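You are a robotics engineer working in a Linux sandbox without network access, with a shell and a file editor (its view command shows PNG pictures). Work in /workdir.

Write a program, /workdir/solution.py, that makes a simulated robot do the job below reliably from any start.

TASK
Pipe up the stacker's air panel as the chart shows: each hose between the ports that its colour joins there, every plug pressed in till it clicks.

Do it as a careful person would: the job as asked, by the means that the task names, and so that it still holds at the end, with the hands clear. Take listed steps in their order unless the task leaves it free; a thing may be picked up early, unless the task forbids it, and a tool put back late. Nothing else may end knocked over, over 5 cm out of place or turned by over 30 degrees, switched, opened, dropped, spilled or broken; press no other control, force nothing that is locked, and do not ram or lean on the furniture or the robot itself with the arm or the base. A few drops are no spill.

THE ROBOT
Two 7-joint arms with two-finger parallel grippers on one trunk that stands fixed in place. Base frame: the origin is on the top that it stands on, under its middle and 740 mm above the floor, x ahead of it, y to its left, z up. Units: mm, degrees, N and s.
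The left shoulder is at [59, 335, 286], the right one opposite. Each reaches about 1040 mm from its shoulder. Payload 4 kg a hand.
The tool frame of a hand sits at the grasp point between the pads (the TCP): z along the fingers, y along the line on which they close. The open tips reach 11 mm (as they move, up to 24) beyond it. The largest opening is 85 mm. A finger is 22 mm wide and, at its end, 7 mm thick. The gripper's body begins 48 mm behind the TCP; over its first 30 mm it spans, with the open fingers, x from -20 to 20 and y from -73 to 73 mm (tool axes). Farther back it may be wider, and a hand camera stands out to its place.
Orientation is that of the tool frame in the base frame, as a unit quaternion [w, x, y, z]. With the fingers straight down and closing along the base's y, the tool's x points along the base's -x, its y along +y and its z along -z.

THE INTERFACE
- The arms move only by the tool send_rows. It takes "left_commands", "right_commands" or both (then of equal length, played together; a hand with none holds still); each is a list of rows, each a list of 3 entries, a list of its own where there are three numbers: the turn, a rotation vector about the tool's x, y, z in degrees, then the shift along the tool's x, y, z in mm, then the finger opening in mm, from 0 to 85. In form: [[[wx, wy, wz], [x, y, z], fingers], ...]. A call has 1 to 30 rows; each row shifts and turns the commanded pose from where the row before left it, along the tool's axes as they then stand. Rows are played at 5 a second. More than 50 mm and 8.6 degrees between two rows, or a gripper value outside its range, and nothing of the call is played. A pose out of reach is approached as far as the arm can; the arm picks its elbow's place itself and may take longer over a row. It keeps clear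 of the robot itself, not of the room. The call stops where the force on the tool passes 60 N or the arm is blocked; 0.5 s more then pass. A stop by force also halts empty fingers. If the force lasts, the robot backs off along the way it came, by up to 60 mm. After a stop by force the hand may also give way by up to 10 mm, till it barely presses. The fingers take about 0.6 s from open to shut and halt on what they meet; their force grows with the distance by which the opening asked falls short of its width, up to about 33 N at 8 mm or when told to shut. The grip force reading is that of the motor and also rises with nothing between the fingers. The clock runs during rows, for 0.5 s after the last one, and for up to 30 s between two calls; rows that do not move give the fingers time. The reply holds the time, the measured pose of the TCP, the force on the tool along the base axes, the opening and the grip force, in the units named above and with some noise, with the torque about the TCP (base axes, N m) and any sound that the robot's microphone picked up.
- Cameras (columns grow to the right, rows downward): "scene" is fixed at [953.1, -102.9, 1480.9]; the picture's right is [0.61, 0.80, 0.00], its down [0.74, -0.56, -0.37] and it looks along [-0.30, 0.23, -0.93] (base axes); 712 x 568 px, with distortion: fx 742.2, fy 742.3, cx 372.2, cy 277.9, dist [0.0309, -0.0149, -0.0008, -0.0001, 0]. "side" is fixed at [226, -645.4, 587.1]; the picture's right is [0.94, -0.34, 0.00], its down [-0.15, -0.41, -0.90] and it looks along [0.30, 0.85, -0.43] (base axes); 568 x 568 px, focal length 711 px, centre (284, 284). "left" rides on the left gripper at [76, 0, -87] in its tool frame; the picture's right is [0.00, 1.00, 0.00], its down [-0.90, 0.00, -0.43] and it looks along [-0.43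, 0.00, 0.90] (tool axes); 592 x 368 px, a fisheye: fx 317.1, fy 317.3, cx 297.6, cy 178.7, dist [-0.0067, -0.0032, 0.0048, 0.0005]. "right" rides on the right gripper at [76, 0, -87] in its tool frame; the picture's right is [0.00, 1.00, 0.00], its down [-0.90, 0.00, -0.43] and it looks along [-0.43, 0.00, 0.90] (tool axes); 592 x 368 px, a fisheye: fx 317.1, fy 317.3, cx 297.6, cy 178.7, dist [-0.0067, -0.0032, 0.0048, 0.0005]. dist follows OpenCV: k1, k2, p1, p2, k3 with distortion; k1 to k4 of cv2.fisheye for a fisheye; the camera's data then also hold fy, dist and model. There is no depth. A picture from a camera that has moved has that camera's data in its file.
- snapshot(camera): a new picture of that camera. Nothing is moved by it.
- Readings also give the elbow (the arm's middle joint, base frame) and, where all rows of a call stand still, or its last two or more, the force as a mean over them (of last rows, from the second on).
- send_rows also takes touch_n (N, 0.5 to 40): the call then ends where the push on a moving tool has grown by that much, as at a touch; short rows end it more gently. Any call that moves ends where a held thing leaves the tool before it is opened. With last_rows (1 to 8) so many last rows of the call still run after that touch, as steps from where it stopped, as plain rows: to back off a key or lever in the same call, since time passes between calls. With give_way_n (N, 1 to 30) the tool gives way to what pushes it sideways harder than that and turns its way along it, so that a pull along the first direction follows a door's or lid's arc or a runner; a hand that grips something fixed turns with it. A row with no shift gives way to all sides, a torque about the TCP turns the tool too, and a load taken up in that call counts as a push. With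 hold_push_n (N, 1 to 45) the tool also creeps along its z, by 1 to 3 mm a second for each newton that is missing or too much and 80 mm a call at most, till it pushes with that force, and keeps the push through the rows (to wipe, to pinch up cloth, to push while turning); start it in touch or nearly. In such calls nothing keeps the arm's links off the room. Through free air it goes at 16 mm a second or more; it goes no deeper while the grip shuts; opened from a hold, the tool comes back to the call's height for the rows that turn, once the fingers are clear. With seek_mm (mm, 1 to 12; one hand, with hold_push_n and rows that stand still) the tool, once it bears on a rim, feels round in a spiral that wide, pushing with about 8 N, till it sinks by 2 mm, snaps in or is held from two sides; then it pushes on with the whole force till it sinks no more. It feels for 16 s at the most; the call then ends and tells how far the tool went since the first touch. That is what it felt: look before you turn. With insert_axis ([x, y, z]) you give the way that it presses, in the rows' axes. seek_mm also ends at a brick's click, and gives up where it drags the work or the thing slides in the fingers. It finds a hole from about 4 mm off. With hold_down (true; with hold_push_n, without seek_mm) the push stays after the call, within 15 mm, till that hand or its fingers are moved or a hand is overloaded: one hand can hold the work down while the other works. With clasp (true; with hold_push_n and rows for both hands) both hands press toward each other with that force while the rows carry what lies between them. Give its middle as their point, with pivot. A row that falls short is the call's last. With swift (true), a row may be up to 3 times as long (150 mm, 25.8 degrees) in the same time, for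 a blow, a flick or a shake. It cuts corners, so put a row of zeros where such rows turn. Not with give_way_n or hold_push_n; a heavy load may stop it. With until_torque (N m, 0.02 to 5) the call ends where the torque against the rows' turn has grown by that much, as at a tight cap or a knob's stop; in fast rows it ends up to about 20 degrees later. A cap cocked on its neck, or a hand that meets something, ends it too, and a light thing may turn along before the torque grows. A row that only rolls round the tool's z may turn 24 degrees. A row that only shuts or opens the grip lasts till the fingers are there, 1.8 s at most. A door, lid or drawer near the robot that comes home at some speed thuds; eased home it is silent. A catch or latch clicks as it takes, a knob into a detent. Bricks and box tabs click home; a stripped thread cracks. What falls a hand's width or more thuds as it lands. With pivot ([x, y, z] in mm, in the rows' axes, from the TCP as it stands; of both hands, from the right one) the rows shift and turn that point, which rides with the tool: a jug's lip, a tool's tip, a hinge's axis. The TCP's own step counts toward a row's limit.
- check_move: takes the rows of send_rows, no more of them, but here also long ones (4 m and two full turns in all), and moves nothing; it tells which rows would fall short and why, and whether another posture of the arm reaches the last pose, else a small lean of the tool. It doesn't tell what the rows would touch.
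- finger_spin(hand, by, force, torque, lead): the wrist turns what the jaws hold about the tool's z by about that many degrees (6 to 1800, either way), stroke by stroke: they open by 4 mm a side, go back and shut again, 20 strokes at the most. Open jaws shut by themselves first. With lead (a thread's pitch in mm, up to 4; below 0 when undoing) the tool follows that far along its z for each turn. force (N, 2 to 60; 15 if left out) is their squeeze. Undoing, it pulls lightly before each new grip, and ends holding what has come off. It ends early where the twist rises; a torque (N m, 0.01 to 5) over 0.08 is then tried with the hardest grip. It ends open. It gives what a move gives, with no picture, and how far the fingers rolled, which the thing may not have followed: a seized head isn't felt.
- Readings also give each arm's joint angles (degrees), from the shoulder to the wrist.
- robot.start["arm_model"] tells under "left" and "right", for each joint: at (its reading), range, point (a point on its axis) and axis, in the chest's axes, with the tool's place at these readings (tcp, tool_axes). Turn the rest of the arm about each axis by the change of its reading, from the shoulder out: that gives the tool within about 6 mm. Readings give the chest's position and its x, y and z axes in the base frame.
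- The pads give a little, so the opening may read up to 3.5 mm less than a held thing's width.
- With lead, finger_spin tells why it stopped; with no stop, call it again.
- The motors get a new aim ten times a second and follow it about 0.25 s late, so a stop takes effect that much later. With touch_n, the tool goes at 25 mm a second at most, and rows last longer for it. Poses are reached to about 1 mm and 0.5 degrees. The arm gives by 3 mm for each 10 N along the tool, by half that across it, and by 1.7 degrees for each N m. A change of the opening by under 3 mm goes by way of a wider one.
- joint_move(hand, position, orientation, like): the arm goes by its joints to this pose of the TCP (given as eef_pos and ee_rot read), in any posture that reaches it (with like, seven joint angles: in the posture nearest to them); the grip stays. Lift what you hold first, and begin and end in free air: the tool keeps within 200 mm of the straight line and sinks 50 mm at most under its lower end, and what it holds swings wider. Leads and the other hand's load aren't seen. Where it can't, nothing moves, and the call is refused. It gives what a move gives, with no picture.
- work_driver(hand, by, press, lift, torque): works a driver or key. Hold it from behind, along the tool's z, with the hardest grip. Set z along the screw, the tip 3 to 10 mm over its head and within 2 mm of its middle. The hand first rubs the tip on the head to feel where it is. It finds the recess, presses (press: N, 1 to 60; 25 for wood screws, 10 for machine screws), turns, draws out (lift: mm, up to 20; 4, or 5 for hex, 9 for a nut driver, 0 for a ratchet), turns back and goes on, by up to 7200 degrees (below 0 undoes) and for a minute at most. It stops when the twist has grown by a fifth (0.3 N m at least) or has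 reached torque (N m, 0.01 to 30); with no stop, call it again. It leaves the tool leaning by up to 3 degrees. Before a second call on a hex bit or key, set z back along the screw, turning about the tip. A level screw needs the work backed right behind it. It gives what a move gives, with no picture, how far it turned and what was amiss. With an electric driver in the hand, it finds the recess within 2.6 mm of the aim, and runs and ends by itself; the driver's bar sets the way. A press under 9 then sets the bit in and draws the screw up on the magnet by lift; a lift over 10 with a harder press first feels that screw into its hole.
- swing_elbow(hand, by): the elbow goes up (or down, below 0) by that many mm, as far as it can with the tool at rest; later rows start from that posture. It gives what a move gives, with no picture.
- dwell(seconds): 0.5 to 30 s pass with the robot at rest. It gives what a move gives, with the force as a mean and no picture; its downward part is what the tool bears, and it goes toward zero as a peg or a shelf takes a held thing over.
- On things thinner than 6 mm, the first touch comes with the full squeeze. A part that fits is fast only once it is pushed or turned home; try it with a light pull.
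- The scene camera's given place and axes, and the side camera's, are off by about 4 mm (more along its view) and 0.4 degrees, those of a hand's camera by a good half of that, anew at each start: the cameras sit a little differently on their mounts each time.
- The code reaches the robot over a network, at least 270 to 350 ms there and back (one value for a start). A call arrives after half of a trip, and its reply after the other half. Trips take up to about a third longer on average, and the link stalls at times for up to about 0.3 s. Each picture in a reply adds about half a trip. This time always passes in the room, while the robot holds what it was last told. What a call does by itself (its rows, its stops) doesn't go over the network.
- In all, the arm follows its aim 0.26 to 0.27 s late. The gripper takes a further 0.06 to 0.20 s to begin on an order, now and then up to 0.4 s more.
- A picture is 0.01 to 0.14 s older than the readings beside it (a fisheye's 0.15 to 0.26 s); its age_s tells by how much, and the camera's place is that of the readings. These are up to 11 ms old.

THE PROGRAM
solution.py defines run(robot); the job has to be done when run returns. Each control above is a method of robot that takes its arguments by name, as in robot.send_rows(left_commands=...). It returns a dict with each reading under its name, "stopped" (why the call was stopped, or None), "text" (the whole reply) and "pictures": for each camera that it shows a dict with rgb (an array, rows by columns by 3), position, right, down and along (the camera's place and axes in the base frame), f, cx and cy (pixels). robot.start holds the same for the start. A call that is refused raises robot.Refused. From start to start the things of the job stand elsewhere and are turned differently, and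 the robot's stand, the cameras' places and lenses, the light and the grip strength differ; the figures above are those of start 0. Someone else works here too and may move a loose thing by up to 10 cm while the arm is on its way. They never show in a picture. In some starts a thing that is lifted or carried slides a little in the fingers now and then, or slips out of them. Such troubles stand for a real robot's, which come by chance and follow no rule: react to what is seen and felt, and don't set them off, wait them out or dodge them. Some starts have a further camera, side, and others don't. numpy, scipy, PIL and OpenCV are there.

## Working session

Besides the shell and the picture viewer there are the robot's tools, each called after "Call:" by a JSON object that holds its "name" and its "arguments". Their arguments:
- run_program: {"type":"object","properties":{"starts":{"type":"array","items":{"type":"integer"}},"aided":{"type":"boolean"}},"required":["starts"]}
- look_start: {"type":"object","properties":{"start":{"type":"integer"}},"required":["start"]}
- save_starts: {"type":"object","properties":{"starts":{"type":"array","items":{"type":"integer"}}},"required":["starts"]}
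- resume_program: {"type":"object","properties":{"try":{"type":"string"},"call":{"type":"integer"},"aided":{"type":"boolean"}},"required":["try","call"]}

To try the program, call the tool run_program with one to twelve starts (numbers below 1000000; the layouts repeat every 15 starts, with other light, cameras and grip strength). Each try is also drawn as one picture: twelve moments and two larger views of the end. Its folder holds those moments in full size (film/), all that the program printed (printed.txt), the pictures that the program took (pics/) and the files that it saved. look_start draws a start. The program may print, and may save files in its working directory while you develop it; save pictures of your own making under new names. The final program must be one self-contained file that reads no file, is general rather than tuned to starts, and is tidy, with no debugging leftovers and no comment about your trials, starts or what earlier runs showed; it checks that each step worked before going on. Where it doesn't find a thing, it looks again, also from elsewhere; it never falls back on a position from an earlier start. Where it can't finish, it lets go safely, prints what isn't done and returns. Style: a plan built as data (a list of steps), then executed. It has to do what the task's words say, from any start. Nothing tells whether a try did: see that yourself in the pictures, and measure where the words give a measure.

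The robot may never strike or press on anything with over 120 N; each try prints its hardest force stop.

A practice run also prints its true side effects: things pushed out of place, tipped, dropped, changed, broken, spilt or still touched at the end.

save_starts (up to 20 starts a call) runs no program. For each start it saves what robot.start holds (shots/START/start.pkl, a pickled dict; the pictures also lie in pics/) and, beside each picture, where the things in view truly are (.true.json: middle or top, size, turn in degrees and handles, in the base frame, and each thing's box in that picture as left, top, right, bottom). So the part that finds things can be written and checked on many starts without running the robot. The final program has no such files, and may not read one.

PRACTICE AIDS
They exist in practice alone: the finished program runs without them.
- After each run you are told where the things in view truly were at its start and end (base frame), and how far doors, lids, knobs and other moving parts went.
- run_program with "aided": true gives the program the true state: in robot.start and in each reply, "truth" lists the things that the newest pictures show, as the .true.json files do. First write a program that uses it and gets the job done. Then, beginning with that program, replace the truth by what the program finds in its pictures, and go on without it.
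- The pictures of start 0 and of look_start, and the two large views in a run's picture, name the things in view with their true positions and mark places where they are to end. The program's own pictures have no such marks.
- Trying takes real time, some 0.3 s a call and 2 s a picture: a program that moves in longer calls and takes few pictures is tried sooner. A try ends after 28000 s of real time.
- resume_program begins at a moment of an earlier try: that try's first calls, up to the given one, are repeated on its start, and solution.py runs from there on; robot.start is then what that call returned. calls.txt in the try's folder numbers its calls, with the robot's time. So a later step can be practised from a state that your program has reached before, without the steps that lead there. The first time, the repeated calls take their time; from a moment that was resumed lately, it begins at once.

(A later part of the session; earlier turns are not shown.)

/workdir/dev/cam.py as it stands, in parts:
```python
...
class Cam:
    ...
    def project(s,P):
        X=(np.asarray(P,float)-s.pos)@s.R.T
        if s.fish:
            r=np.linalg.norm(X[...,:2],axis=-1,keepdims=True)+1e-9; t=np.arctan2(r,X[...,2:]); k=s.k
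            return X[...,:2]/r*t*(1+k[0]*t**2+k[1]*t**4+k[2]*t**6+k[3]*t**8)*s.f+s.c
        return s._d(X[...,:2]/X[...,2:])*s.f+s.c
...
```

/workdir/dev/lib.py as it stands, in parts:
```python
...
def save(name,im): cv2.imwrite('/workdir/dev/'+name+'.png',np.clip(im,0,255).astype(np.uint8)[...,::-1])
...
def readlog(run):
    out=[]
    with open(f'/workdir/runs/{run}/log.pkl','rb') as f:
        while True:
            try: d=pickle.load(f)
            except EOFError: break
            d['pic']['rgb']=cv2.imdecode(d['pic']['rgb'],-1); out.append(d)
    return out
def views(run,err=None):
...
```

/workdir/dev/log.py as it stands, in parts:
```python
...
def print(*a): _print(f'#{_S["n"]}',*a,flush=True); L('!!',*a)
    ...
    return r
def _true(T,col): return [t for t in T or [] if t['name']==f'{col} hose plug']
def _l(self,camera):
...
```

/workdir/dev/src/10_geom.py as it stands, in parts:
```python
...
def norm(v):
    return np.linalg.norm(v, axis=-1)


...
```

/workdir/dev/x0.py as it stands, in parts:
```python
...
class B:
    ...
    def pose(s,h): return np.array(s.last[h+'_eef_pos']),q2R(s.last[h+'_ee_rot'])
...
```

```bash
cd /workdir/runs; f() { grep -v "^      miss\|text:\|route cost" $1/log.txt | sed -E 's/cpu [0-9]+ (real [0-9]+ )?//; s/ +/ /g; s/\.0([,\)\]])/\1/g' | cut -c1-190; }; f 007_start9 | awk '/#88 /{p=1} /#99 /{p=0} /#186 /{p=1} /#211 /{p=0} p'; f 007_start0 | awk '/== fit black/{p=1} /#40 /{p=0} p'
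```

```text
 #88 t=254 l rows 5 touch=6 p[124. 774.2 26. ] q[-97 64 -17 68 3 83 156] F[-0.3 -0.1 -0.1] w31.4 
 #89 t=256 l rows 1 p[123.5 774.5 26.5] q[-97 64 -17 67 3 83 156] F[-0.2 -0. 0.2] w16.0 
 #90 look left (look<take) true [([127.0, 765.0, 8.0], -163.0, 89), ([82.0, 748.0, 8.0], -159.0, 90)]
 in-hand err (n,y,a) [ 0. -0.5 1.6] tilt believed 90 true 89
 #91 t=258 l rows 7 p[122.4 773.9 126.8] q[-98 55 -19 66 0 92 153] F[ 0.5 1.1 -1. ] w16.0 
 #92 t=267 l dq 0 p[305.7 620.8 288.5] q[-7 34 20 90 32 92 48] F[-0.1 -0.3 -0.4] w16.0 
 #93 t=270 l rows 14 p[305.5 620.3 92.1] q[-8 54 18 98 30 70 34] F[ 0.7 0.2 -0.7] w16.0 
 #94 look left (look<press_in) true [([290.0, 630.0, 83.0], -121.0, 1), ([242.0, 569.0, 42.0], -120.0, 4)]
 in-hand err (n,y,a) [ 0.3 -0.6 0.6] tilt believed 0 true 1
 #95 t=272 l rows 2 p[304.5 620.9 84.2] q[-8 54 18 98 29 69 33] F[-1.2 -0.8 -0.3] w16.0 
 #96 t=274 l rows 8 touch=4 p[305.9 621.1 76.6] q[-9 55 18 97 29 69 33] F[ 1.1 0.9 -3. ] w16.0 stopped in row 5 (left hand): the force on the tool changed by as much as was asked; the comman
 #97 t=292 l rows 3 hold_=20 seek_=5 p[307.2 619.7 70.9] q[-8 59 18 95 28 71 30] F[ 0.3 -0.3 7.4] w16.0 [[1.0, -1.3, -3.1]] 
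 #98 t=309 l rows 3 hold_=28 seek_=5 p[307.6 622.6 70.2] q[-12 60 17 90 25 76 32] F[ 0.3 -0.2 8.4] w16.0 [[0.6, 2.9, -0.8]] 
!! fit the black hose: the black plug didn't click into D
 #186 t=558 l dq 0 p[283.7 786.7 196.4] q[-100 63 -71 62 -149 -94 104] F[-0.1 0. -0.7] w32.5 
 #187 t=562 l dq 1 p[556.6 924.5 578.3] q[-50 30 -24 62 -98 -47 91] F[0.1 0.5 0.2] w32.5 
 #188 t=565 l dq 7 p[ 547. 522.5 1022.6] q[ -6 -2 15 62 -47 0 78] F[ 0.2 0.1 -0.2] w32.5 
 #189 t=569 l dq 1 p[421.3 750.4 785.4] q[ 52 -36 67 62 8 46 62] F[ 0.5 -0.5 0.6] w32.5 
 #190 t=573 l dq 0 p[386.5 793.9 99.2] q[102 -69 113 63 60 94 49] F[ 0.2 -0.5 0. ] w32.5 
 #191 look left (look<take) true [([352.0, 733.0, 8.0], 66.0, 90), ([375.0, 783.0, 8.0], 62.0, 90)]
 refresh [375.2 782.7 8.8] ax[-88 47 9] m0.86 s2 err[-1.1 0.4 0.9] tilt 85/90 | [352.7 732.7 9.4] ax[-92 39 0] m0.85 s2 err[-0.7 0.3 1.4] tilt 90/90
!! fit the red hose: the red plug isn't where it was
 #192 t=576 l rows 1 p[386.5 794.3 100. ] q[102 -69 113 62 60 94 49] F[-0.1 0.2 0.1] w32.5 
 #193 t=578 l rows 6 p[398.1 800.5 163.5] q[105 -65 111 54 58 101 53] F[ 0.2 -0.4 0.9] w32.5 
 #194 look left (look<let_go) true [([352.0, 733.0, 8.0], 66.0, 90), ([375.0, 783.0, 8.0], 62.0, 90)]
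== fit red
 #195 t=582 l dq 1 p[396.3 735.8 77.6] q[109 -67 111 103 94 91 102] F[-0.1 0.6 0.1] w32.5 
 #196 look left (look_at<look_at) true [([352.0, 733.0, 8.0], 66.0, 90), ([375.0, 783.0, 8.0], 62.0, 90)]
 refresh [352.4 732.8 8. ] ax[-91 42 0] m0.94 s2 err[-1. 0.5 0. ] tilt 90/90 | [375.2 783.1 8. ] ax[-89 47 0] m0.93 s2 err[-1.1 0.8 0. ] tilt 90/90
first_plug red left cost 5.5 tilt 45 plug [192.5 -64.3 8. ] x-from -90 -> DOWN from 30 top 108
 #197 t=594 l dq 4 p[275.4 669.2 496.3] q[51 3 84 86 38 86 -2] F[-0.1 0.2 -0.2] w32.5 
 #198 t=601 l dq 0 p[407.1 707.7 74.4] q[ -2 74 64 69 -19 79 -104] F[-0.5 0.6 -0.7] w32.5 
 #199 look left (look<take) true [([352.0, 733.0, 8.0], 66.0, 90), ([375.0, 783.0, 8.0], 62.0, 90)]
 refresh [350.6 733.2 5.3] ax[-88 37 -30] m0.96 s1 err[-2.7 0.7 -3.1] tilt 73/90 | [374.4 782.9 7.7] ax[-86 44 24] m0.88 s2 err[-1.9 0.5 0.1] tilt 76/90
 #200 t=605 l rows 5 p[370.6 722.5 40.6] q[ -8 65 58 84 -28 63 -94] F[-0.9 -0.5 -0.7] w32.5 
 #201 t=607 l rows 5 touch=6 p[356.9 732.1 25.6] q[-10 66 57 85 -29 60 -92] F[ 1.2 -1.3 4. ] w32.5 
 #202 t=608 l rows 1 p[356.3 733.4 26.5] q[-10 66 57 85 -29 59 -92] F[ 0.7 -1.3 5. ] w16.1 
 #203 look left (look<take) true [([353.0, 735.0, 8.0], 68.0, 90), ([375.0, 783.0, 8.0], 62.0, 90)]
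 in-hand err (n,y,a) [ 2.1 0.1 -3.7] tilt believed 73 true 90
 #204 t=611 l rows 7 p[361.2 727.8 125.9] q[ -2 68 66 76 -16 76 -98] F[-0.3 -0.5 -0.8] w16.1 
 #205 t=615 l dq 1 p[261.6 717.5 155.6] q[-22 57 58 77 -16 87 -75] F[-0.3 -0.3 -0.9] w16.1 
 #206 t=619 l dq 1 p[128.6 650.9 222.9] q[-81 38 22 88 -25 101 -10] F[-0.9 -0.4 -1.5] w16.1 
 #207 t=622 l rows 8 p[129.8 651.1 106.4] q[-82 49 20 93 -28 87 -4] F[0.4 0.7 0.2] w16.1 
 #208 look left (look<press_in) true [([138.0, 637.0, 97.0], 27.0, 18), ([216.0, 608.0, 43.0], 11.0, 9)]
 in-hand err (n,y,a) [ 2.4 -0. -3.3] tilt believed 0 true 18
 #209 t=624 l rows 2 p[129.7 651.6 98.1] q[-82 50 20 93 -28 86 -4] F[-0.8 0.4 -0.8] w16.1 
 #210 t=626 l rows 7 touch=4 p[129.2 650.5 90.1] q[-82 51 20 93 -28 85 -4] F[ 0.3 -0.5 1.4] w16.1 stopped in row 5 (left hand): the force on the tool changed by as much as was asked; the com
== fit black
 #12 t=37 l dq 2 p[726.8 607.4 86.2] q[ -32 60 2 56 -33 55 -100] F[-0.3 0.7 0. ] w85.4 
 #13 look left (look_at<look_at) true [([762.0, 585.0, 8.0], 161.0, 90), ([717.0, 601.0, 8.0], 161.0, 90)]
 refresh [717.9 603.4 8. ] ax[-31 -95 0] m0.69 s2 err[0.4 0.9 0. ] tilt 90/90 | [749.6 594.1 19.7] ax[ 47 -78 -42] m0.65 s1 err[-11.7 8. 11.1] tilt 65/90
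first_plug black left cost 9.2 tilt 45 plug [259.3 79.5 19.7] x-from -137 -> D from -135 top 120
 #14 t=46 l rows 1 p[726.8 607.4 86.1] q[ -32 60 2 57 -33 55 -100] F[-0. -0.1 0.2] w31.7 
 #15 t=49 l dq 1 p[657. 572. 351.7] q[-34 38 0 49 -24 82 -60] F[-0.3 0.2 0.3] w31.7 
 #16 t=58 l dq 1 p[735.7 600. 117.1] q[-37 61 -18 48 -6 61 100] F[-0.6 0.2 -0.4] w31.7 
 #17 look left (look<take) true [([762.0, 585.0, 8.0], 161.0, 90), ([717.0, 601.0, 8.0], 161.0, 90)]
 refresh [762.7 588. 8. ] ax[-31 -95 0] m0.83 s2 err[0.3 1.6 0. ] tilt 90/90 | [654.1 467.1 23.2] ax[-71 70 10] m0.59 s1 err[ -63.9 -132.9 15.3] tilt 84/90
!! fit the black hose: the black plug isn't where it was
 #18 t=63 l rows 1 p[735.6 599.8 117.4] q[-37 61 -18 48 -6 61 100] F[-0. 0. 0.1] w31.7 
 #19 t=65 l rows 6 p[714. 613. 176.9] q[-39 56 -18 47 -6 67 100] F[-0.3 -0.3 0.4] w31.7 
 #20 look left (look<let_go) true [([762.0, 585.0, 8.0], 161.0, 90), ([717.0, 601.0, 8.0], 161.0, 90)]
== fit black
 #21 t=68 l dq 0 p[708.4 515.1 94.4] q[-4 60 0 54 30 67 82] F[ 0.4 0.5 -0.7] w31.7 
 #22 look left (look_at<look_at) true [([762.0, 585.0, 8.0], 161.0, 90), ([717.0, 601.0, 8.0], 161.0, 90)]
 refresh [763.5 588. 7.6] ax[-33 -94 5] m0.80 s2 err[ 1. 1.6 -0.3] tilt 87/90 | [718.5 603.9 8. ] ax[-32 -95 0] m0.76 s2 err[1. 1.5 0. ] tilt 90/90
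first_plug None
staging black left cost 9.1 tilt -15 plug [244.2 108.5 8. ] x-from -45 -> [244.3 193.3 8. ] dir 60
 #23 t=80 l dq 6 p[964.8 587.5 234.6] q[ 0 65 32 53 73 -2 32] F[0.3 0.7 0.6] w31.7 
 #24 t=84 l dq 0 p[714.8 593.4 93.7] q[ 4 70 65 52 129 -72 -31] F[0.8 0.1 0. ] w31.7 
 #25 look left (look<take) true [([762.0, 585.0, 8.0], 161.0, 90), ([717.0, 601.0, 8.0], 161.0, 90)]
 refresh [763.3 588.1 8. ] ax[-32 -95 0] m0.78 s2 err[0.8 1.7 0. ] tilt 90/90 | [718.5 604. 8. ] ax[-32 -95 0] m0.76 s2 err[1. 1.5 0. ] tilt 90/90
 #26 t=88 l rows 4 p[718.6 605.4 47.3] q[ 2 73 64 52 127 -68 -31] F[ 0.5 -0.9 0.2] w31.7 
 #27 t=90 l rows 5 touch=6 p[721.3 608.7 26.8] q[ 2 75 63 52 126 -66 -31] F[-0.6 -0.7 -0.1] w31.7 
 #28 t=92 l rows 1 p[721.1 608.9 26.4] q[ 2 75 63 52 126 -66 -31] F[0. 0.1 0.1] w15.7 
 #29 look left (look<take) true [([762.0, 585.0, 8.0], 161.0, 90), ([718.0, 601.0, 8.0], 162.0, 90)]
 in-hand err (n,y,a) [-0. 0.5 1.4] tilt believed 90 true 90
 #30 t=100 l rows 30 p[659.9 659.9 67.8] q[-29 73 30 28 138 -91 119] F[ 1.2 -0.7 -0.3] w16.1 
 #31 t=101 l rows 2 p[659.9 659.8 39.1] q[-29 74 30 30 137 -88 120] F[-0.6 0.8 -0.4] w16.1 
 #32 t=102 l rows 4 touch=4 p[659.9 658.4 26.5] q[-28 74 30 32 137 -85 121] F[0.4 0. 0.3] w16.1 
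 #33 t=104 l rows 1 p[660. 658.4 26.9] q[-28 74 30 32 137 -85 121] F[-0.1 0.5 -0.1] w32.3 
 #34 t=106 l rows 6 p[654.8 675.3 89.1] q[-31 72 31 24 137 -94 118] F[-0.4 -0.2 -0.4] w32.3 
 #35 look left (look<let_go) true [([706.0, 515.0, 8.0], 130.0, 90), ([649.0, 679.0, 73.0], 53.0, 93)]
 #36 t=111 l dq 0 p[624.1 651.6 85.8] q[ -3 51 46 94 109 -34 55] F[ 0. -0.1 0.7] w32.3 
 #37 look left (look_at<look_at) true [([702.0, 523.0, 8.0], 125.0, 90), ([661.0, 635.0, 8.0], 92.0, 90)]
 refresh [671.5 638.4 1.5] ax[-100 1 -9] m0.86 s1 err[ 9. 3.4 -6.7] tilt 85/90 | [692.6 530.5 16.1] ax[-52 -81 -26] m0.72 s1 err[-10.2 6.3 7.7] tilt 75/90
first_plug black left cost 15.1 tilt 35 plug [174. 74.9 16.1] x-from 146 -> D from -135 top 116
 #38 t=121 l dq 2 p[688.6 545.2 112.8] q[ -20 76 59 20 104 -108 -17] F[ 0. 0.1 -0.9] w32.3 
 #39 look left (look<take) true [([702.0, 523.0, 8.0], 125.0, 90), ([661.0, 635.0, 8.0], 92.0, 90)]
 refresh [704.9 525. 8. ] ax[-81 -58 0] m0.67 s1 err[1.7 1.1 0. ] tilt 90/90
!! fit the black hose: the black plug isn't where it was
== fit black
 #43 t=131 l dq 1 p[714.3 562.1 77.1] q[ 8 73 64 46 139 -75 11] F[ 0.8 -0.2 -0.5] w32.3 
 #44 look left (look_at<look_at) true [([702.0, 523.0, 8.0], 125.0, 90), ([661.0, 635.0, 8.0], 92.0, 90)]
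 refresh [664.9 635.6 8. ] ax[-100 -2 0] m0.73 s1 err[2.4 0.6 0. ] tilt 90/90 | [704.3 525.1 10.2] ax[-42 -49 -77] m0.72 s1 err[1.6 1.4 1.1] tilt 40/90
first_plug black left cost 3.4 tilt 45 plug [178.4 62.9 10.2] x-from -171 -> D from -135 top 110
 #45 t=140 l dq 1 p[697.2 548.4 130.3] q[ 9 67 66 50 138 -79 6] F[ 0.1 -0.2 0.5] w32.3 
 #46 t=142 l dq 1 p[699.7 514.7 97.8] q[ 8 68 65 54 126 -80 -12] F[ 0.9 1.8 -0.3] w32.3 
 #47 look left (look<take) true [([702.0, 523.0, 8.0], 125.0, 90), ([661.0, 635.0, 8.0], 92.0, 90)]
 refresh [664.3 635.6 8. ] ax[-100 2 0] m0.71 s1 err[1.8 0.7 0. ] tilt 90/90
!! fit the black hose: the black plug isn't where it was
 #48 t=146 l rows 1 p[700.3 514.5 97.8] q[ 8 68 65 54 126 -80 -12] F[-0.5 0.2 0. ] w32.3 
 #49 t=148 l rows 6 p[698.3 508.8 162.1] q[ 7 64 67 49 128 -87 -15] F[ 0.2 -0.4 0.1] w32.3 
 #50 look left (look<let_go) true [([702.0, 523.0, 8.0], 125.0, 90), ([661.0, 635.0, 8.0], 92.0, 90)]
== fit red
 #51 t=151 l dq 2 p[772.5 466.9 86.2] q[ 22 71 67 59 134 -58 -35] F[0.7 0.1 1.3] w32.3 
 #52 look left (look_at<look_at) true [([798.0, 456.0, 8.0], 141.0, 90), ([761.0, 486.0, 8.0], 141.0, 90)]
 refresh [763.8 488.6 8. ] ax[-62 -78 0] m0.94 s2 err[1.8 1.4 0. ] tilt 90/90 | [801.2 458.4 8. ] ax[-63 -78 0] m0.93 s2 err[2.3 1.2 0. ] tilt 90/90
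first_plug None
staging None
!! fit the red hose: the red hose is out of reach
 #53 t=159 l rows 1 p[772.5 467. 86.3] q[ 22 71 66 59 134 -58 -35] F[-0.1 0.1 -0.3] w32.3 
 #54 t=161 l rows 6 p[758.1 441.6 143.8] q[ 26 66 69 61 136 -62 -36] F[-0.2 -1.1 0.2] w32.3 
 #55 look left (look<let_go) true [([798.0, 456.0, 8.0], 141.0, 90), ([761.0, 486.0, 8.0], 141.0, 90)]
== fit red
 #56 t=165 l dq 1 p[711.7 531. 90.2] q[-17 62 39 72 95 -77 -90] F[0.1 0.5 0.9] w32.3 
 #57 look left (look_at<look_at) true [([798.0, 456.0, 8.0], 141.0, 90), ([761.0, 486.0, 8.0], 141.0, 90)]
 refresh [800.4 457.9 8.9] ax[-65 -75 8] m0.97 s2 err[1.4 0.8 1. ] tilt 86/90 | [763.3 488.2 8.8] ax[-61 -79 8] m0.93 s2 err[1.4 1. 1. ] tilt 85/90
first_plug None
staging red left cost 10.4 tilt -15 plug [194. -5. 8.8] x-from 7 -> [172.8 16.2 8. ] dir -105
 #58 t=177 l dq 2 p[760.5 484.4 95.6] q[ 8 70 63 44 127 -77 -23] F[-0.3 0.3 0.2] w32.3 
 #59 look left (look<take) true [([798.0, 456.0, 8.0], 141.0, 90), ([761.0, 486.0, 8.0], 141.0, 90)]
 refresh [763.4 488.2 8.7] ax[-62 -78 9] m0.98 s2 err[1.4 1. 0.9] tilt 85/90 | [800.5 458. 9. ] ax[-65 -76 9] m0.98 s2 err[1.5 0.9 1.1] tilt 85/90
 #60 t=181 l rows 5 p[765.5 492.3 47.4] q[ 6 74 61 44 125 -74 -22] F[ 0.5 0.2 -0.1] w32.3 
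 #61 t=183 l rows 5 touch=6 p[769. 494.1 27.3] q[ 6 76 61 44 125 -72 -21] F[0. 0.8 0.1] w32.3 
 #62 t=184 l rows 1 p[769.1 494.2 27.7] q[ 6 76 61 44 125 -72 -21] F[-0.1 0.1 0. ] w15.7 
 #63 look left (look<take) true [([798.0, 456.0, 8.0], 141.0, 90), ([762.0, 485.0, 8.0], 141.0, 90)]
 in-hand err (n,y,a) [-1. -0.1 1.8] tilt believed 95 true 90
 #64 t=189 l rows 19 p[729.8 492.9 39.3] q[ 4 81 72 26 125 -93 -99] F[0.1 0.1 0.3] w16.0 
 #65 t=191 l rows 3 touch=4 p[730.3 494.6 29.4] q[ 3 82 72 25 125 -92 -100] F[ 0.2 -0.3 3.5] w16.0 
 #66 t=192 l rows 1 p[730.1 494.7 28.3] q[ 3 82 72 25 125 -92 -99] F[-0.2 -0.4 0.5] w32.5 
 #67 t=194 l rows 6 p[738.3 479.5 90.3] q[ 0 79 72 14 125 -101 -105] F[-0.4 0.8 -0.2] w32.5 
 #68 look left (look<let_go) true [([785.0, 501.0, 9.0], -153.0, 86), ([736.0, 481.0, 10.0], -153.0, 79)]
 #69 t=198 l dq 1 p[707.9 556.4 107.6] q[ -21 66 39 49 111 -87 -129] F[-0.2 -0.5 -0.8] w32.5 
 #70 look left (look_at<look_at) true [([785.0, 501.0, 9.0], -153.0, 86), ([736.0, 481.0, 10.0], -153.0, 79)]
 refresh [736. 483.6 11.5] ax[ 38 -89 -27] m0.96 s2 err[0.5 1.3 1.1] tilt 74/79 | [784.7 502.1 9.7] ax[ 44 -75 49] m0.87 s1 err[ 0.4 -0. 1.4] tilt 61/86
first_plug red left cost 4.7 tilt 45 plug [171.5 11.1 11.5] x-from -112 -> DOWN from -165 top 112
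 #71 t=206 l dq 1 p[720.5 519.9 93.1] q[-23 66 18 42 134 -82 -71] F[ 0. -0.1 0.1] w32.5 
 #72 look left (look<take) true [([785.0, 501.0, 9.0], -153.0, 86), ([736.0, 481.0, 10.0], -153.0, 79)]
 refresh [735.8 483.7 11.4] ax[ 39 -89 -23] m0.96 s2 err[0.3 1.4 1. ] tilt 77/79 | [784.2 502.9 10.1] ax[ 42 -90 -8] m0.95 s2 err[-0.1 0.5 0.9] tilt 85/86
 #73 t=210 l rows 5 p[729.1 498.2 49.2] q[-23 69 16 44 131 -77 -69] F[0. 0.6 0.2] w32.5 
 #74 t=212 l rows 5 touch=6 p[732.9 490.2 30.5] q[-22 70 16 45 131 -75 -68] F[-0.5 -0.9 -0.6] w32.5 
 #75 t=213 l rows 1 p[732.8 490.5 30.9] q[-22 70 16 46 131 -75 -68] F[ 0.1 -0. -0. ] w16.0 
 #76 look left (look<take) true [([785.0, 501.0, 9.0], -153.0, 86), ([737.0, 482.0, 10.0], -153.0, 79)]
 in-hand err (n,y,a) [-0.9 -0.3 0.8] tilt believed 77 true 79
 #77 t=216 l rows 7 p[734.1 489.6 132.3] q[-21 64 18 39 135 -85 -76] F[ 0.3 0.1 -0.3] w16.0 
 #78 t=221 l dq 0 p[574.8 512.6 383.4] q[ 52 50 107 94 138 -56 -9] F[-0.5 0.2 0.1] w16.0 
 #79 t=226 l rows 19 p[574.9 513.4 106. ] q[ 44 62 71 116 101 -18 10] F[ 0.3 -0.7 -0.5] w16.0 
 #80 look left (look<press_in) true [([665.0, 532.0, 24.0], 171.0, 6), ([584.0, 529.0, 92.0], 161.0, 3)]
 in-hand err (n,y,a) [-0.8 -0.1 0.8] tilt believed 0 true 3
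 #81 t=228 l rows 2 p[575.5 512.4 98.6] q[ 43 63 70 116 99 -17 11] F[-0.1 0.1 -0.6] w16.0 
 #82 t=230 l rows 7 touch=4 p[574.1 513.4 91.1] q[ 42 63 68 116 97 -15 13] F[ 0.3 -0.6 -2. ] w16.0 stopped in row 5 (left hand): the force on the tool changed by as much as was asked; the co
 #83 t=247 l rows 3 hold_=20 seek_=5 p[571.6 512.1 85.5] q[ 42 63 68 120 75 -17 38] F[-0.4 -0.4 7.4] w16.0 [[-2.3, -1.1, -3.4]] 
 #84 t=255 l rows 3 hold_=28 seek_=5 p[572.3 511.8 80.5] q[ 44 67 70 120 68 -18 41] F[-0.3 -0.4 8.8] w15.6 snap [[0.4, -0.1, -4.8]] stopped in row 3 (left hand): it sank and bears again, or 
 #85 t=256 l rows 1 p[572.2 511.8 79.6] q[ 44 68 70 120 67 -18 41] F[ 0.1 -0.2 0.2] w31.5 
 #86 t=258 l rows 6 p[545.9 471.9 124.1] q[ 48 51 61 124 80 -1 35] F[ 0. 0.7 -0.3] w31.5 
 #87 look left (look<let_go) true [([663.0, 528.0, 24.0], 166.0, 9), ([583.0, 527.0, 69.0], 158.0, 0)]
 refresh [671. 534. 22.6] ax[-30 -6 -95] m0.93 s1 err[ 7.6 5.9 -2.8] tilt 18/9
 #88 t=264 l dq 0 p[545.6 472.6 234.2] q[ 32 23 33 118 63 31 67] F[ 0. 0.7 -0.4] w31.5 
 #89 t=269 l dq 2 p[674.5 463.2 123.6] q[ -2 60 -15 55 49 83 -1] F[-0.1 0.6 0.8] w31.5 
 #90 look left (look_at<look_at) true [([663.0, 528.0, 24.0], 166.0, 9), ([583.0, 527.0, 69.0], 158.0, 0)]
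< truncated lines 161-203 >
...122 look left (look_at<look_at) true [([396.0, 157.0, 8.0], 145.0, 90), ([335.0, 192.0, 9.0], 152.0, 87)]
 refresh [335.1 190.5 10.1] ax[ 45 88 -17] m0.96 s2 err[ 0.8 -0.2 0.8] tilt 80/87 | [395.3 155.4 9.6] ax[ 58 80 -13] m0.91 s2 err[ 0.2 -0.4 1.4] tilt 83/90
first_plug green left cost 8.4 tilt 45 plug [-319.2 87.6 10.1] x-from 18 -> A from -150 top 110
 #123 t=389 l dq 2 p[ 486.9 -172.5 105. ] q[ 22 49 -21 96 -68 18 69] F[ 0.9 -0.3 0.7] w31.7 
 #124 t=392 l dq 2 p[477.1 -60.6 67.7] q[ 38 41 -14 109 -101 -19 45] F[-0.2 -0.2 0.1] w31.7 
 #125 t=395 l dq 2 p[324.3 171.2 104.6] q[ 55 33 -6 121 -140 -56 24] F[ 0.6 1. -0.9] w31.7 
 #126 look left (look<take) true [([396.0, 157.0, 8.0], 145.0, 90), ([335.0, 192.0, 9.0], 152.0, 87)]
 refresh [334.9 190.1 10.2] ax[46 89 -7] m0.98 s2 err[ 0.6 -0.5 1.1] tilt 86/87 | [395.3 155.2 9.4] ax[58 81 -8] m0.91 s2 err[ 0.2 -0.5 1.2] tilt 85/90
 #127 t=399 l rows 5 p[329.2 179.4 49.9] q[ 60 44 -3 121 -134 -52 14] F[-0.3 0.1 -0.1] w31.7 
 #128 t=401 l rows 5 touch=6 p[329.9 180.5 29.1] q[ 60 48 -2 120 -133 -50 12] F[-0.3 0.4 3.3] w31.7 
 #129 t=402 l rows 1 p[329.9 180.2 28.2] q[ 60 48 -2 120 -132 -50 12] F[ 0.1 -0.4 1.6] w16.0 
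 #130 look left (look<take) true [([396.0, 157.0, 8.0], 145.0, 90), ([336.0, 192.0, 8.0], 152.0, 87)]
 in-hand err (n,y,a) [-2. 0.1 0.8] tilt believed 86 true 87
 #131 t=405 l rows 7 p[331. 182.6 129.1] q[ 53 29 -7 121 -140 -58 28] F[0.5 0.4 0.1] w16.0 
 #132 t=415 l dq 0 p[586.1 305.8 373.3] q[ 37 31 19 70 -144 -86 -100] F[ 0. -0.8 0.5] w16.0 
 #133 t=420 l rows 19 p[585.9 304.6 97.7] q[ 37 50 17 90 -142 -56 -126] F[ 0.1 -0.5 0.1] w16.0 
 #134 look left (look<press_in) true [([526.0, 364.0, 42.0], -21.0, 4), ([591.0, 322.0, 83.0], -18.0, 2)]
 in-hand err (n,y,a) [-0.9 -0.4 0.8] tilt believed 0 true 2
 #135 t=422 l rows 2 p[587.2 306. 88.9] q[ 37 52 17 90 -142 -55 -126] F[ 0.2 -0.2 0.1] w16.0 
 #136 t=423 l rows 7 touch=4 p[586.6 306.7 85.2] q[ 37 52 18 90 -142 -55 -127] F[ 0.8 0.7 -0.4] w16.0 stopped in row 4 (left hand): the force on the tool changed by as much as was asked; the
 #137 t=427 l rows 3 hold_=20 seek_=5 p[585.9 303.7 71.7] q[ 39 56 19 88 -142 -58 -130] F[-2.1 -0.5 8.6] w16.0 snap [[-0.1, -2.3, -9.9]] stopped in row 3 (left hand): it sank and bears again
 #138 t=428 l rows 1 p[585.8 303.7 71.6] q[ 39 56 19 88 -142 -58 -130] F[-0.1 -0.1 -0.1] w31.7 
 #139 t=430 l rows 6 p[574.7 256.3 114.5] q[ 42 53 17 84 -144 -66 -128] F[0.5 0.2 0.8] w31.7 
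 #140 look left (look<let_go) true [([529.0, 362.0, 43.0], -20.0, 5), ([590.0, 323.0, 59.0], -17.0, 1)]
 refresh [530.5 356.8 47.6] ax[ 5 -17 -98] m0.96 s1 err[ 1.5 -5.4 3.1] tilt 10/5
 #141 t=436 l dq 1 p[474.9 287.5 132.9] q[ 58 35 26 129 -108 -36 -96] F[ 0.2 0.2 -0.5] w31.7 
 #142 look left (look_at<look_at) true [([529.0, 362.0, 43.0], -20.0, 5), ([590.0, 323.0, 59.0], -17.0, 1)]
 refresh [530. 361.9 45.7] ax[ 2 7 -100] m0.93 s2 err[ 1. -0. 1.2] tilt 4/5
second_plug green left cost 3.7 tilt 55 plug [-60.3 70.8 45.7] x-from 180 -> OUT from -150 top 115
 #143 t=442 l dq 1 p[490.2 319.6 114.3] q[ 42 32 21 127 -110 -28 -135] F[ 0.1 0.3 -0.2] w31.7 
 #144 look left (look<take) true [([529.0, 362.0, 43.0], -20.0, 5), ([590.0, 323.0, 59.0], -17.0, 1)]
 refresh [530.1 361.9 45.5] ax[ 3 7 -100] m0.98 s2 err[1.2 0. 1. ] tilt 4/5
 #145 t=446 l rows 5 p[511. 342.1 76.1] q[ 41 39 26 127 -92 -20 -152] F[-0.9 -0.6 -0.5] w31.7 
 #146 t=448 l rows 5 touch=6 p[520.5 352.2 59.1] q[ 38 43 26 127 -83 -19 -161] F[-1. 0.1 0.2] w31.7 
 #147 t=449 l rows 1 p[520.8 351.8 59.4] q[ 38 42 26 127 -83 -19 -160] F[-0.1 -0. 0.4] w16.2 
 #148 look left (look<take) true [([530.0, 361.0, 43.0], -18.0, 3), ([590.0, 323.0, 59.0], -17.0, 1)]
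 in-hand err (n,y,a) [ 0.9 -0.3 1. ] tilt believed 4 true 3
 #149 t=457 l rows 21 touch=7 p[466.7 401.8 110.6] q[ 29 33 18 120 -134 -37 -128] F[-0.5 -0.6 -0.7] w15.6 
 #150 look left (look<press_in) true [([470.0, 414.0, 93.0], 12.0, 2), ([590.0, 323.0, 59.0], -17.0, 1)]
 in-hand err (n,y,a) [ 0.2 -0.1 1.4] tilt believed 0 true 2
 #151 t=459 l rows 2 p[467.7 401.5 101. ] q[ 28 34 18 120 -134 -35 -128] F[ 0.6 -0.6 -0.2] w15.6 
 #152 t=460 l rows 7 touch=4 p[467.1 403. 94.1] q[ 29 36 19 120 -133 -34 -130] F[ 0. 0.2 -2.8] w15.6 stopped in row 5 (left hand): the force on the tool changed by as much as was asked; the 
 #153 t=478 l rows 3 hold_=20 seek_=5 p[467.8 401.3 89.5] q[ 28 37 17 118 -136 -37 -128] F[-0.8 1.3 7.3] w15.6 [[0.6, -1.4, -3.0]] 
 #154 t=486 l rows 3 hold_=28 seek_=5 p[466.5 400. 86. ] q[ 32 39 21 119 -133 -36 -136] F[-1.7 0.6 8.5] w15.6 snap [[-1.2, -1.2, -3.3]] stopped in row 3 (left hand): it sank and bears again,
 #155 t=487 l rows 1 p[466.5 399.9 86. ] q[ 32 39 21 119 -133 -36 -136] F[ 0. 0.1 -0.2] w31.5 
 #156 t=490 l rows 6 p[458. 360.8 136.9] q[ 36 32 17 116 -139 -47 -132] F[0.8 0.3 0. ] w31.5 
 #157 look left (look<let_go) true [([470.0, 413.0, 69.0], 15.0, 3), ([590.0, 323.0, 59.0], -17.0, 1)]
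 #158 look scene (seat_second<fit) true [([470.0, 413.0, 69.0], 15.0, 3), ([590.0, 323.0, 59.0], -17.0, 1)]
== fit yellow
 #159 t=493 l dq 0 p[303.5 267.1 86.3] q[ 40 29 0 130 -150 -44 -156] F[-0.6 0.2 0.1] w31.5 
 #160 look left (look_at<look_at) true [([329.0, 275.0, 8.0], 165.0, 90), ([278.0, 288.0, 8.0], 164.0, 90)]
 refresh [278.6 287.7 8. ] ax[28 96 0] m0.89 s1 err[1. 1.1 0. ] tilt 90/90 | [329.3 274.8 8. ] ax[25 97 0] m0.86 s1 err[0.7 1.2 0. ] tilt 90/90
first_plug yellow left cost 11.1 tilt 45 plug [-263.6 151.2 8. ] x-from -45 -> IN from -135 top 108
 #161 t=507 l dq 3 p[314. 216.4 75.1] q[ 29 53 -43 118 -125 -81 -9] F[-0.5 0. -0.1] w31.5 
 #162 look left (look<take) true [([329.0, 275.0, 8.0], 165.0, 90), ([278.0, 288.0, 8.0], 164.0, 90)]
 refresh [329.2 274.4 7. ] ax[19 70 68] m0.94 s2 err[0.5 0.5 0.1] tilt 47/90 | [278.6 286.7 8. ] ax[27 96 0] m0.87 s2 err[1. 0.1 0. ] tilt 90/90
!! fit the yellow hose: the yellow plug isn't where it was
 #163 t=510 l rows 1 p[314. 216.5 75.1] q[ 29 53 -43 118 -125 -81 -9] F[0. 0.1 0. ] w31.5 
 #164 t=512 l rows 6 p[302.2 172. 120.6] q[ 32 50 -47 112 -131 -89 -5] F[-0.2 -0.1 -0.1] w31.5 
 #165 look left (look<let_go) true [([329.0, 275.0, 8.0], 165.0, 90), ([278.0, 288.0, 8.0], 164.0, 90)]
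== fit yellow
 #166 t=517 l dq 2 p[328.5 257.7 79. ] q[ -31 62 -72 112 -137 -75 47] F[0.1 0. 0.2] w31.5 
 #167 look left (look_at<look_at) true [([329.0, 275.0, 8.0], 165.0, 90), ([278.0, 288.0, 8.0], 164.0, 90)]
 refresh [329.3 273.8 9.3] ax[ 23 96 -18] m0.91 s2 err[0.6 0.2 1. ] tilt 80/90 | [278.9 286. 9.5] ax[ 19 96 -18] m0.90 s2 err[ 1.1 -0.5 1.2] tilt 79/90
first_plug yellow left cost 11.0 tilt 45 plug [-264.4 150.5 9.3] x-from 31 -> IN from -135 top 109
 #168 t=526 l dq 1 p[317.9 227.7 86. ] q[ 8 62 -72 124 -116 -94 -16] F[-0.3 0.2 -0.1] w31.5 
 #169 look left (look<take) true [([329.0, 275.0, 8.0], 165.0, 90), ([278.0, 288.0, 8.0], 164.0, 90)]
 refresh [329. 273.5 8. ] ax[24 97 0] m0.99 s2 err[ 0.4 -0.1 0. ] tilt 90/90 | [278.8 285.9 9.4] ax[ 19 97 -18] m0.91 s2 err[ 1.1 -0.7 1.1] tilt 80/90
 #170 t=530 l rows 5 p[323.9 252.1 44.4] q[ 15 70 -61 122 -112 -97 -22] F[-0.7 0.5 -0.4] w31.5 
 #171 t=532 l rows 5 touch=6 p[326.4 262.8 25.2] q[ 14 72 -59 124 -109 -95 -23] F[-0.2 -0.1 0.7] w31.5 
 #172 t=534 l rows 1 p[326.3 262.7 25.1] q[ 14 72 -59 124 -109 -95 -23] F[-0.1 0.1 -0.1] w16.1 
 #173 look left (look<take) true [([330.0, 275.0, 8.0], 165.0, 90), ([278.0, 288.0, 8.0], 164.0, 90)]
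 in-hand err (n,y,a) [-0. 0.6 0.2] tilt believed 90 true 90
 #174 t=537 l rows 7 p[326.9 266. 128.3] q[ -1 56 -78 126 -120 -96 -10] F[-0.5 0.2 -0.2] w16.1 
!! fit the yellow hose: joint_move was refused: it found no way there; nothing moved
 #176 t=539 l rows 1 p[326.8 265.9 127.9] q[ -1 56 -77 126 -120 -96 -10] F[-0.3 -0.3 0.1] w32.4 thud 
 #177 t=541 l rows 6 p[318. 231. 181.9] q[ 2 50 -82 119 -127 -100 -6] F[-0.5 -0.6 0.2] w32.4 
 #178 look left (look<let_go) true [([326.0, 273.0, 8.0], 169.0, 90), ([277.0, 286.0, 8.0], 170.0, 90)]
== fit yellow
 #179 t=546 l dq 1 p[339.6 261.8 77.1] q[ -32 67 -69 103 -142 -80 58] F[ 0.7 -0.5 -0.7] w32.4 
 #180 look left (look_at<look_at) true [([326.0, 273.0, 8.0], 169.0, 90), ([277.0, 286.0, 8.0], 170.0, 90)]
 refresh [326. 270.5 8. ] ax[21 98 0] m0.94 s2 err[ 0.3 -1. 0. ] tilt 90/90 | [277.4 283.2 8. ] ax[16 99 0] m0.85 s2 err[ 0.7 -1.3 0. ] tilt 90/90
first_plug yellow left cost 9.9 tilt 45 plug [-269. 150.6 8. ] x-from -45 -> IN from -135 top 108
 #181 t=556 l dq 5 p[320.1 242.7 98.3] q[ 14 62 -65 120 -120 -99 -18] F[ 0.1 0.4 -0.6] w32.4 
 #182 look left (look<take) true [([326.0, 273.0, 8.0], 169.0, 90), ([277.0, 286.0, 8.0], 170.0, 90)]
 refresh [326.2 270.6 8. ] ax[19 98 0] m0.98 s2 err[ 0.4 -0.9 0. ] tilt 90/90
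 #183 t=560 l rows 5 p[322.6 255.3 45.9] q[ 14 69 -60 121 -114 -95 -22] F[ 0.4 0.3 -0.1] w32.4 
 #184 t=562 l rows 5 touch=6 p[324.3 259.4 25.6] q[ 14 71 -58 122 -111 -94 -23] F[ 0.6 -0.5 -0.2] w32.4 
 #185 t=563 l rows 1 p[324.4 259.5 25.4] q[ 14 71 -58 122 -111 -94 -23] F[ 0.2 -0.2 0. ] w15.7 
 #186 look left (look<take) true [([327.0, 273.0, 8.0], 168.0, 90), ([277.0, 286.0, 8.0], 170.0, 90)]
 in-hand err (n,y,a) [-0. -0.1 1. ] tilt believed 90 true 90
 #187 t=566 l rows 7 p[323.4 260.4 125.8] q[ 10 58 -68 122 -122 -100 -15] F[ 0. 0.7 -1. ] w15.7 
!! fit the yellow hose: joint_move was refused: it found no way there; nothing moved
 #189 t=568 l rows 1 p[323.8 260.5 125.7] q[ 10 58 -68 122 -122 -100 -15] F[ 0.4 -0.2 -0. ] w32.5 thud 
 #190 t=570 l rows 6 p[314.6 216. 171.9] q[ 17 50 -65 114 -130 -100 -8] F[-0.1 0.1 0. ] w32.5 
 #191 look left (look<let_go) true [([326.0, 274.0, 8.0], 175.0, 90), ([276.0, 284.0, 8.0], 175.0, 90)]
== fit blue
 #192 t=573 l dq 1 p[477.3 87.8 79.9] q[ -10 68 -68 80 -139 -76 22] F[-0.5 -0.3 -0.8] w32.5 
 #193 look left (look_at<look_at) true [([466.0, 78.0, 8.0], 126.0, 90), ([438.0, 117.0, 8.0], 126.0, 90)]
 refresh [437. 116.3 8.4] ax[ 31 12 -94] m0.96 s1 err[-0.5 -0.6 -1. ] tilt 19/90 | [463.8 75.2 6.2] ax[77 63 14] m0.95 s1 err[-1. -1.9 -1.6] tilt 82/90
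 #194 t=581 l dq 3 p[433.3 48.3 119.8] q[ 26 49 -45 91 -126 -78 -78] F[ 0.9 0.1 -0.3] w32.5 
 #195 look left (look_at<look_at) true [([466.0, 78.0, 8.0], 126.0, 90), ([438.0, 117.0, 8.0], 126.0, 90)]
 refresh [464.9 77.7 9.7] ax[ 82 56 -10] m0.91 s2 err[0.2 0.5 1.6] tilt 84/90 | [437.1 116.3 9.7] ax[ 81 58 -11] m0.88 s2 err[0.3 0.2 1.5] tilt 83/90
first_plug blue left cost 5.4 tilt 45 plug [-307.3 -84. 9.7] x-from -11 -> AIR from -150 top 110
 #196 t=592 l dq 2 p[420.3 47.6 81.7] q[ 35 53 -45 107 -104 -79 25] F[-0.2 -0.6 -0.8] w32.5 
 #197 look left (look<take) true [([466.0, 78.0, 8.0], 126.0, 90), ([438.0, 117.0, 8.0], 126.0, 90)]
 refresh [464.9 77.4 9.2] ax[ 82 54 -18] m0.93 s2 err[0.1 0.2 0.9] tilt 80/90 | [436.9 116.1 9.6] ax[81 59 3] m0.91 s2 err[ 0.1 -0.1 1.6] tilt 88/90
 #198 t=596 l rows 5 p[447.5 65.3 45.2] q[ 29 55 -43 108 -99 -71 26] F[-1.2 0.3 -0.6] w32.5 
 #199 t=598 l rows 5 touch=6 p[458.3 73. 29.1] q[ 28 57 -42 109 -97 -70 26] F[ 0.1 0.4 -0.1] w32.5 
 #200 t=599 l rows 1 p[458.4 73.2 29. ] q[ 28 57 -42 108 -97 -70 27] F[ 0.2 -0.3 -0.2] w16.2 
 #201 look left (look<take) true [([466.0, 79.0, 8.0], 126.0, 90), ([438.0, 117.0, 8.0], 126.0, 90)]
 in-hand err (n,y,a) [-0.9 -0.6 0.5] tilt believed 80 true 90
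 #202 t=602 l rows 7 p[455.8 72.3 129.9] q[ 29 46 -46 107 -106 -77 34] F[ 0.4 -0.1 -0.2] w16.2 
 #203 t=609 l dq 2 p[329.8 171.8 212.7] q[ 36 28 -19 101 -154 -84 -73] F[ 0.1 0. -0.1] w16.2 
 #204 t=613 l dq 1 p[497.6 216. 306.7] q[ 52 31 19 84 -148 -85 -117] F[ 0.3 0.4 -0.4] w16.2 
 #205 t=616 l rows 14 p[498.2 216.9 110.7] q[ 51 47 18 96 -148 -62 -134] F[-0.4 0.5 0.4] w16.2 
 #206 look left (look<press_in) true [([503.0, 235.0, 98.0], -14.0, 11), ([583.0, 270.0, 32.0], 2.0, 6)]
 in-hand err (n,y,a) [-0.6 0.1 0.1] tilt believed 0 true 11
 #207 t=618 l rows 2 p[497. 217.6 101.9] q[ 51 48 18 96 -147 -61 -134] F[ 0.3 0.7 -0.7] w16.2 
 #208 t=620 l rows 7 touch=4 p[497.9 217. 97.7] q[ 51 49 17 96 -147 -61 -134] F[-0.1 1. 0.5] w16.2 stopped in row 4 (left hand): the force on the tool changed by as much as was asked; the co
 #209 t=626 l rows 3 hold_=20 seek_=5 p[496.6 214.3 84.4] q[ 53 52 18 94 -147 -62 -137] F[-1.5 2.1 7.5] w16.2 snap [[-1.4, -2.6, -13.3]] stopped in row 3 (left hand): it sank and bears again
 #210 t=627 l rows 1 p[496.6 213.6 84.1] q[ 53 52 18 94 -147 -62 -137] F[-0.1 0.4 0.2] w31.7 
 #211 t=629 l rows 6 p[484.1 167.1 127.6] q[ 56 49 16 88 -150 -72 -135] F[ 0.4 -0.1 -0.4] w31.7 
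 #212 look left (look<let_go) true [([502.0, 234.0, 73.0], -10.0, 1), ([574.0, 255.0, 31.0], -10.0, 13)]
 refresh [572.9 250.8 35.9] ax[-42 -27 -86] m0.94 s1 err[-1.7 -4.6 3.6] tilt 30/13
 #213 t=635 l dq 0 p[599.6 204.8 145.7] q[ 17 62 -17 43 -149 -103 -150] F[ 0.3 -0.3 0.1] w31.7 
 #214 look left (look_at<look_at) true [([502.0, 234.0, 73.0], -10.0, 1), ([574.0, 255.0, 31.0], -10.0, 13)]
 refresh [575.6 254.9 33.6] ax[ -8 17 -98] m0.89 s2 err[1.5 0.1 1.1] tilt 11/13
second_plug blue left cost 2.8 tilt 55 plug [-103.7 -37.1 33.6] x-from -135 -> P from -105 top 115
 #215 t=640 l dq 2 p[581. 190.1 94.9] q[ 27 65 -16 56 -135 -96 -137] F[0.1 0.3 0.1] w31.7 
 #216 look left (look<take) true [([502.0, 234.0, 73.0], -10.0, 1), ([574.0, 255.0, 31.0], -10.0, 13)]
 refresh [575.5 255.1 33.9] ax[-10 20 -97] m0.92 s2 err[1.4 0.4 1.5] tilt 13/13
 #217 t=643 l rows 4 p[578.2 224.4 61.6] q[ 25 67 -15 61 -134 -92 -139] F[ 0.2 -0.1 0.3] w31.7 
 #218 t=645 l rows 5 touch=6 p[577.3 239.2 45.9] q[ 24 67 -14 63 -133 -90 -140] F[-0.1 -1. -1. ] w31.7 
 #219 t=646 l rows 1 p[577.2 239. 46.2] q[ 24 67 -14 63 -133 -90 -140] F[-0.2 -0.1 0.5] w16.1 
 #220 look left (look<take) true [([502.0, 234.0, 73.0], -10.0, 1), ([575.0, 255.0, 31.0], -10.0, 14)]
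 in-hand err (n,y,a) [0.7 0.5 1.4] tilt believed 13 true 14
 #221 t=653 l rows 17 touch=7 p[565.1 278.7 100.9] q[ 13 59 -15 62 -147 -92 -152] F[-0.4 -0.7 -0.2] w16.1 
 #222 look left (look<press_in) true [([502.0, 234.0, 73.0], -10.0, 1), ([559.0, 290.0, 83.0], 18.0, 1)]
 in-hand err (n,y,a) [ 0.4 -0.3 1. ] tilt believed 0 true 1
 #223 t=655 l rows 2 p[566.5 280.1 92.1] q[ 12 60 -15 62 -147 -91 -152] F[-0.2 0.5 -0.2] w16.1 
 #224 t=657 l rows 7 touch=4 p[565.2 279.3 85.2] q[ 13 60 -15 62 -147 -91 -153] F[ 0.2 0.7 -2.1] w16.1 stopped in row 5 (left hand): the force on the tool changed by as much as was asked; th
 #225 t=661 l rows 3 hold_=20 seek_=5 p[566. 278.4 76. ] q[ 14 63 -14 59 -147 -93 -153] F[-2.1 0.5 8.2] w16.1 snap [[0.4, -0.9, -6.6]] stopped in row 3 (left hand): it sank and bears again, 
 #226 t=662 l rows 1 p[566.1 278.4 75.9] q[ 14 63 -14 59 -147 -93 -153] F[-0.1 0.2 0.1] w31.3 
 #227 t=665 l rows 6 p[586.6 244.2 126.4] q[ 17 64 -14 46 -148 -104 -149] F[ 0.8 -0.5 0.5] w31.3 
 #228 look left (look<let_go) true [([502.0, 234.0, 73.0], -10.0, 1), ([559.0, 290.0, 59.0], 20.0, 2)]
 #229 look scene (seat_second<fit) true [([502.0, 234.0, 73.0], -10.0, 1), ([559.0, 290.0, 59.0], 20.0, 2)]
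!! Not done: fit the black hose; fit the yellow hose
```

```bash
cd /workdir/dev; cat mont.py; cat > v1.py <<'E'
from lib import *
sel={'007_start0':[13,17,37,44,111,117,162,193,87,90,140,214],'007_start9':[70,78,199,196],'007_start6':[16,153,163,30]}
ims=[]
for run,ns in sel.items():
    V,_=views(run)
    for v in V:
        if v.n in ns:
            d=[d for d in readlog(run) if d['n']==v.n][0]
            col=d['state']['col']
            T=[t for t in v.truth if t['name']==f'{col} hose plug']
            T=sorted(T,key=lambda t:norm(np.array(t['centre'])-v.pose.p))
            c=v.project(np.array(T[0]['centre'])).round().astype(int)
            im=cv2.copyMakeBorder(v.raw,80,80,80,80,cv2.BORDER_CONSTANT)[c[1]+20:c[1]+140,c[0]+20:c[0]+140]
            im=cv2.resize(im,None,fx=2.4,fy=2.4,interpolation=cv2.INTER_CUBIC)
            cv2.putText(im,f'{run[-1]}:{v.n}',(4,16),0,.55,(255,0,255),1); ims.append(im)
rows=[np.hstack(ims[i:i+5]) for i in range(0,20,5)]
save('m1',np.vstack(rows))
print(T[0])
E
python3 v1.py
```

```text
import sys, cv2, numpy as np
def mont(ims, cols):
    h=max(i.shape[0] for i in ims); w=max(i.shape[1] for i in ims)
    rows=(len(ims)+cols-1)//cols
    M=np.zeros((rows*h,cols*w,3),np.uint8)
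    for k,i in enumerate(ims):
        M[k//cols*h:k//cols*h+i.shape[0], k%cols*w:k%cols*w+i.shape[1]]=i
    return M
if __name__=='__main__':
    out=sys.argv[1]; cols=int(sys.argv[2])
    cv2.imwrite(out,mont([cv2.imread(f) for f in sys.argv[3:]],cols))
{'name': 'blue hose plug', 'centre': [610.0, 184.0, 23.0], 'size': [16.0, 16.0, 47.0], 'yaw': 5.0, 'tilt': 17, 'foot_top_z': [-3.0, 49.0]}
```

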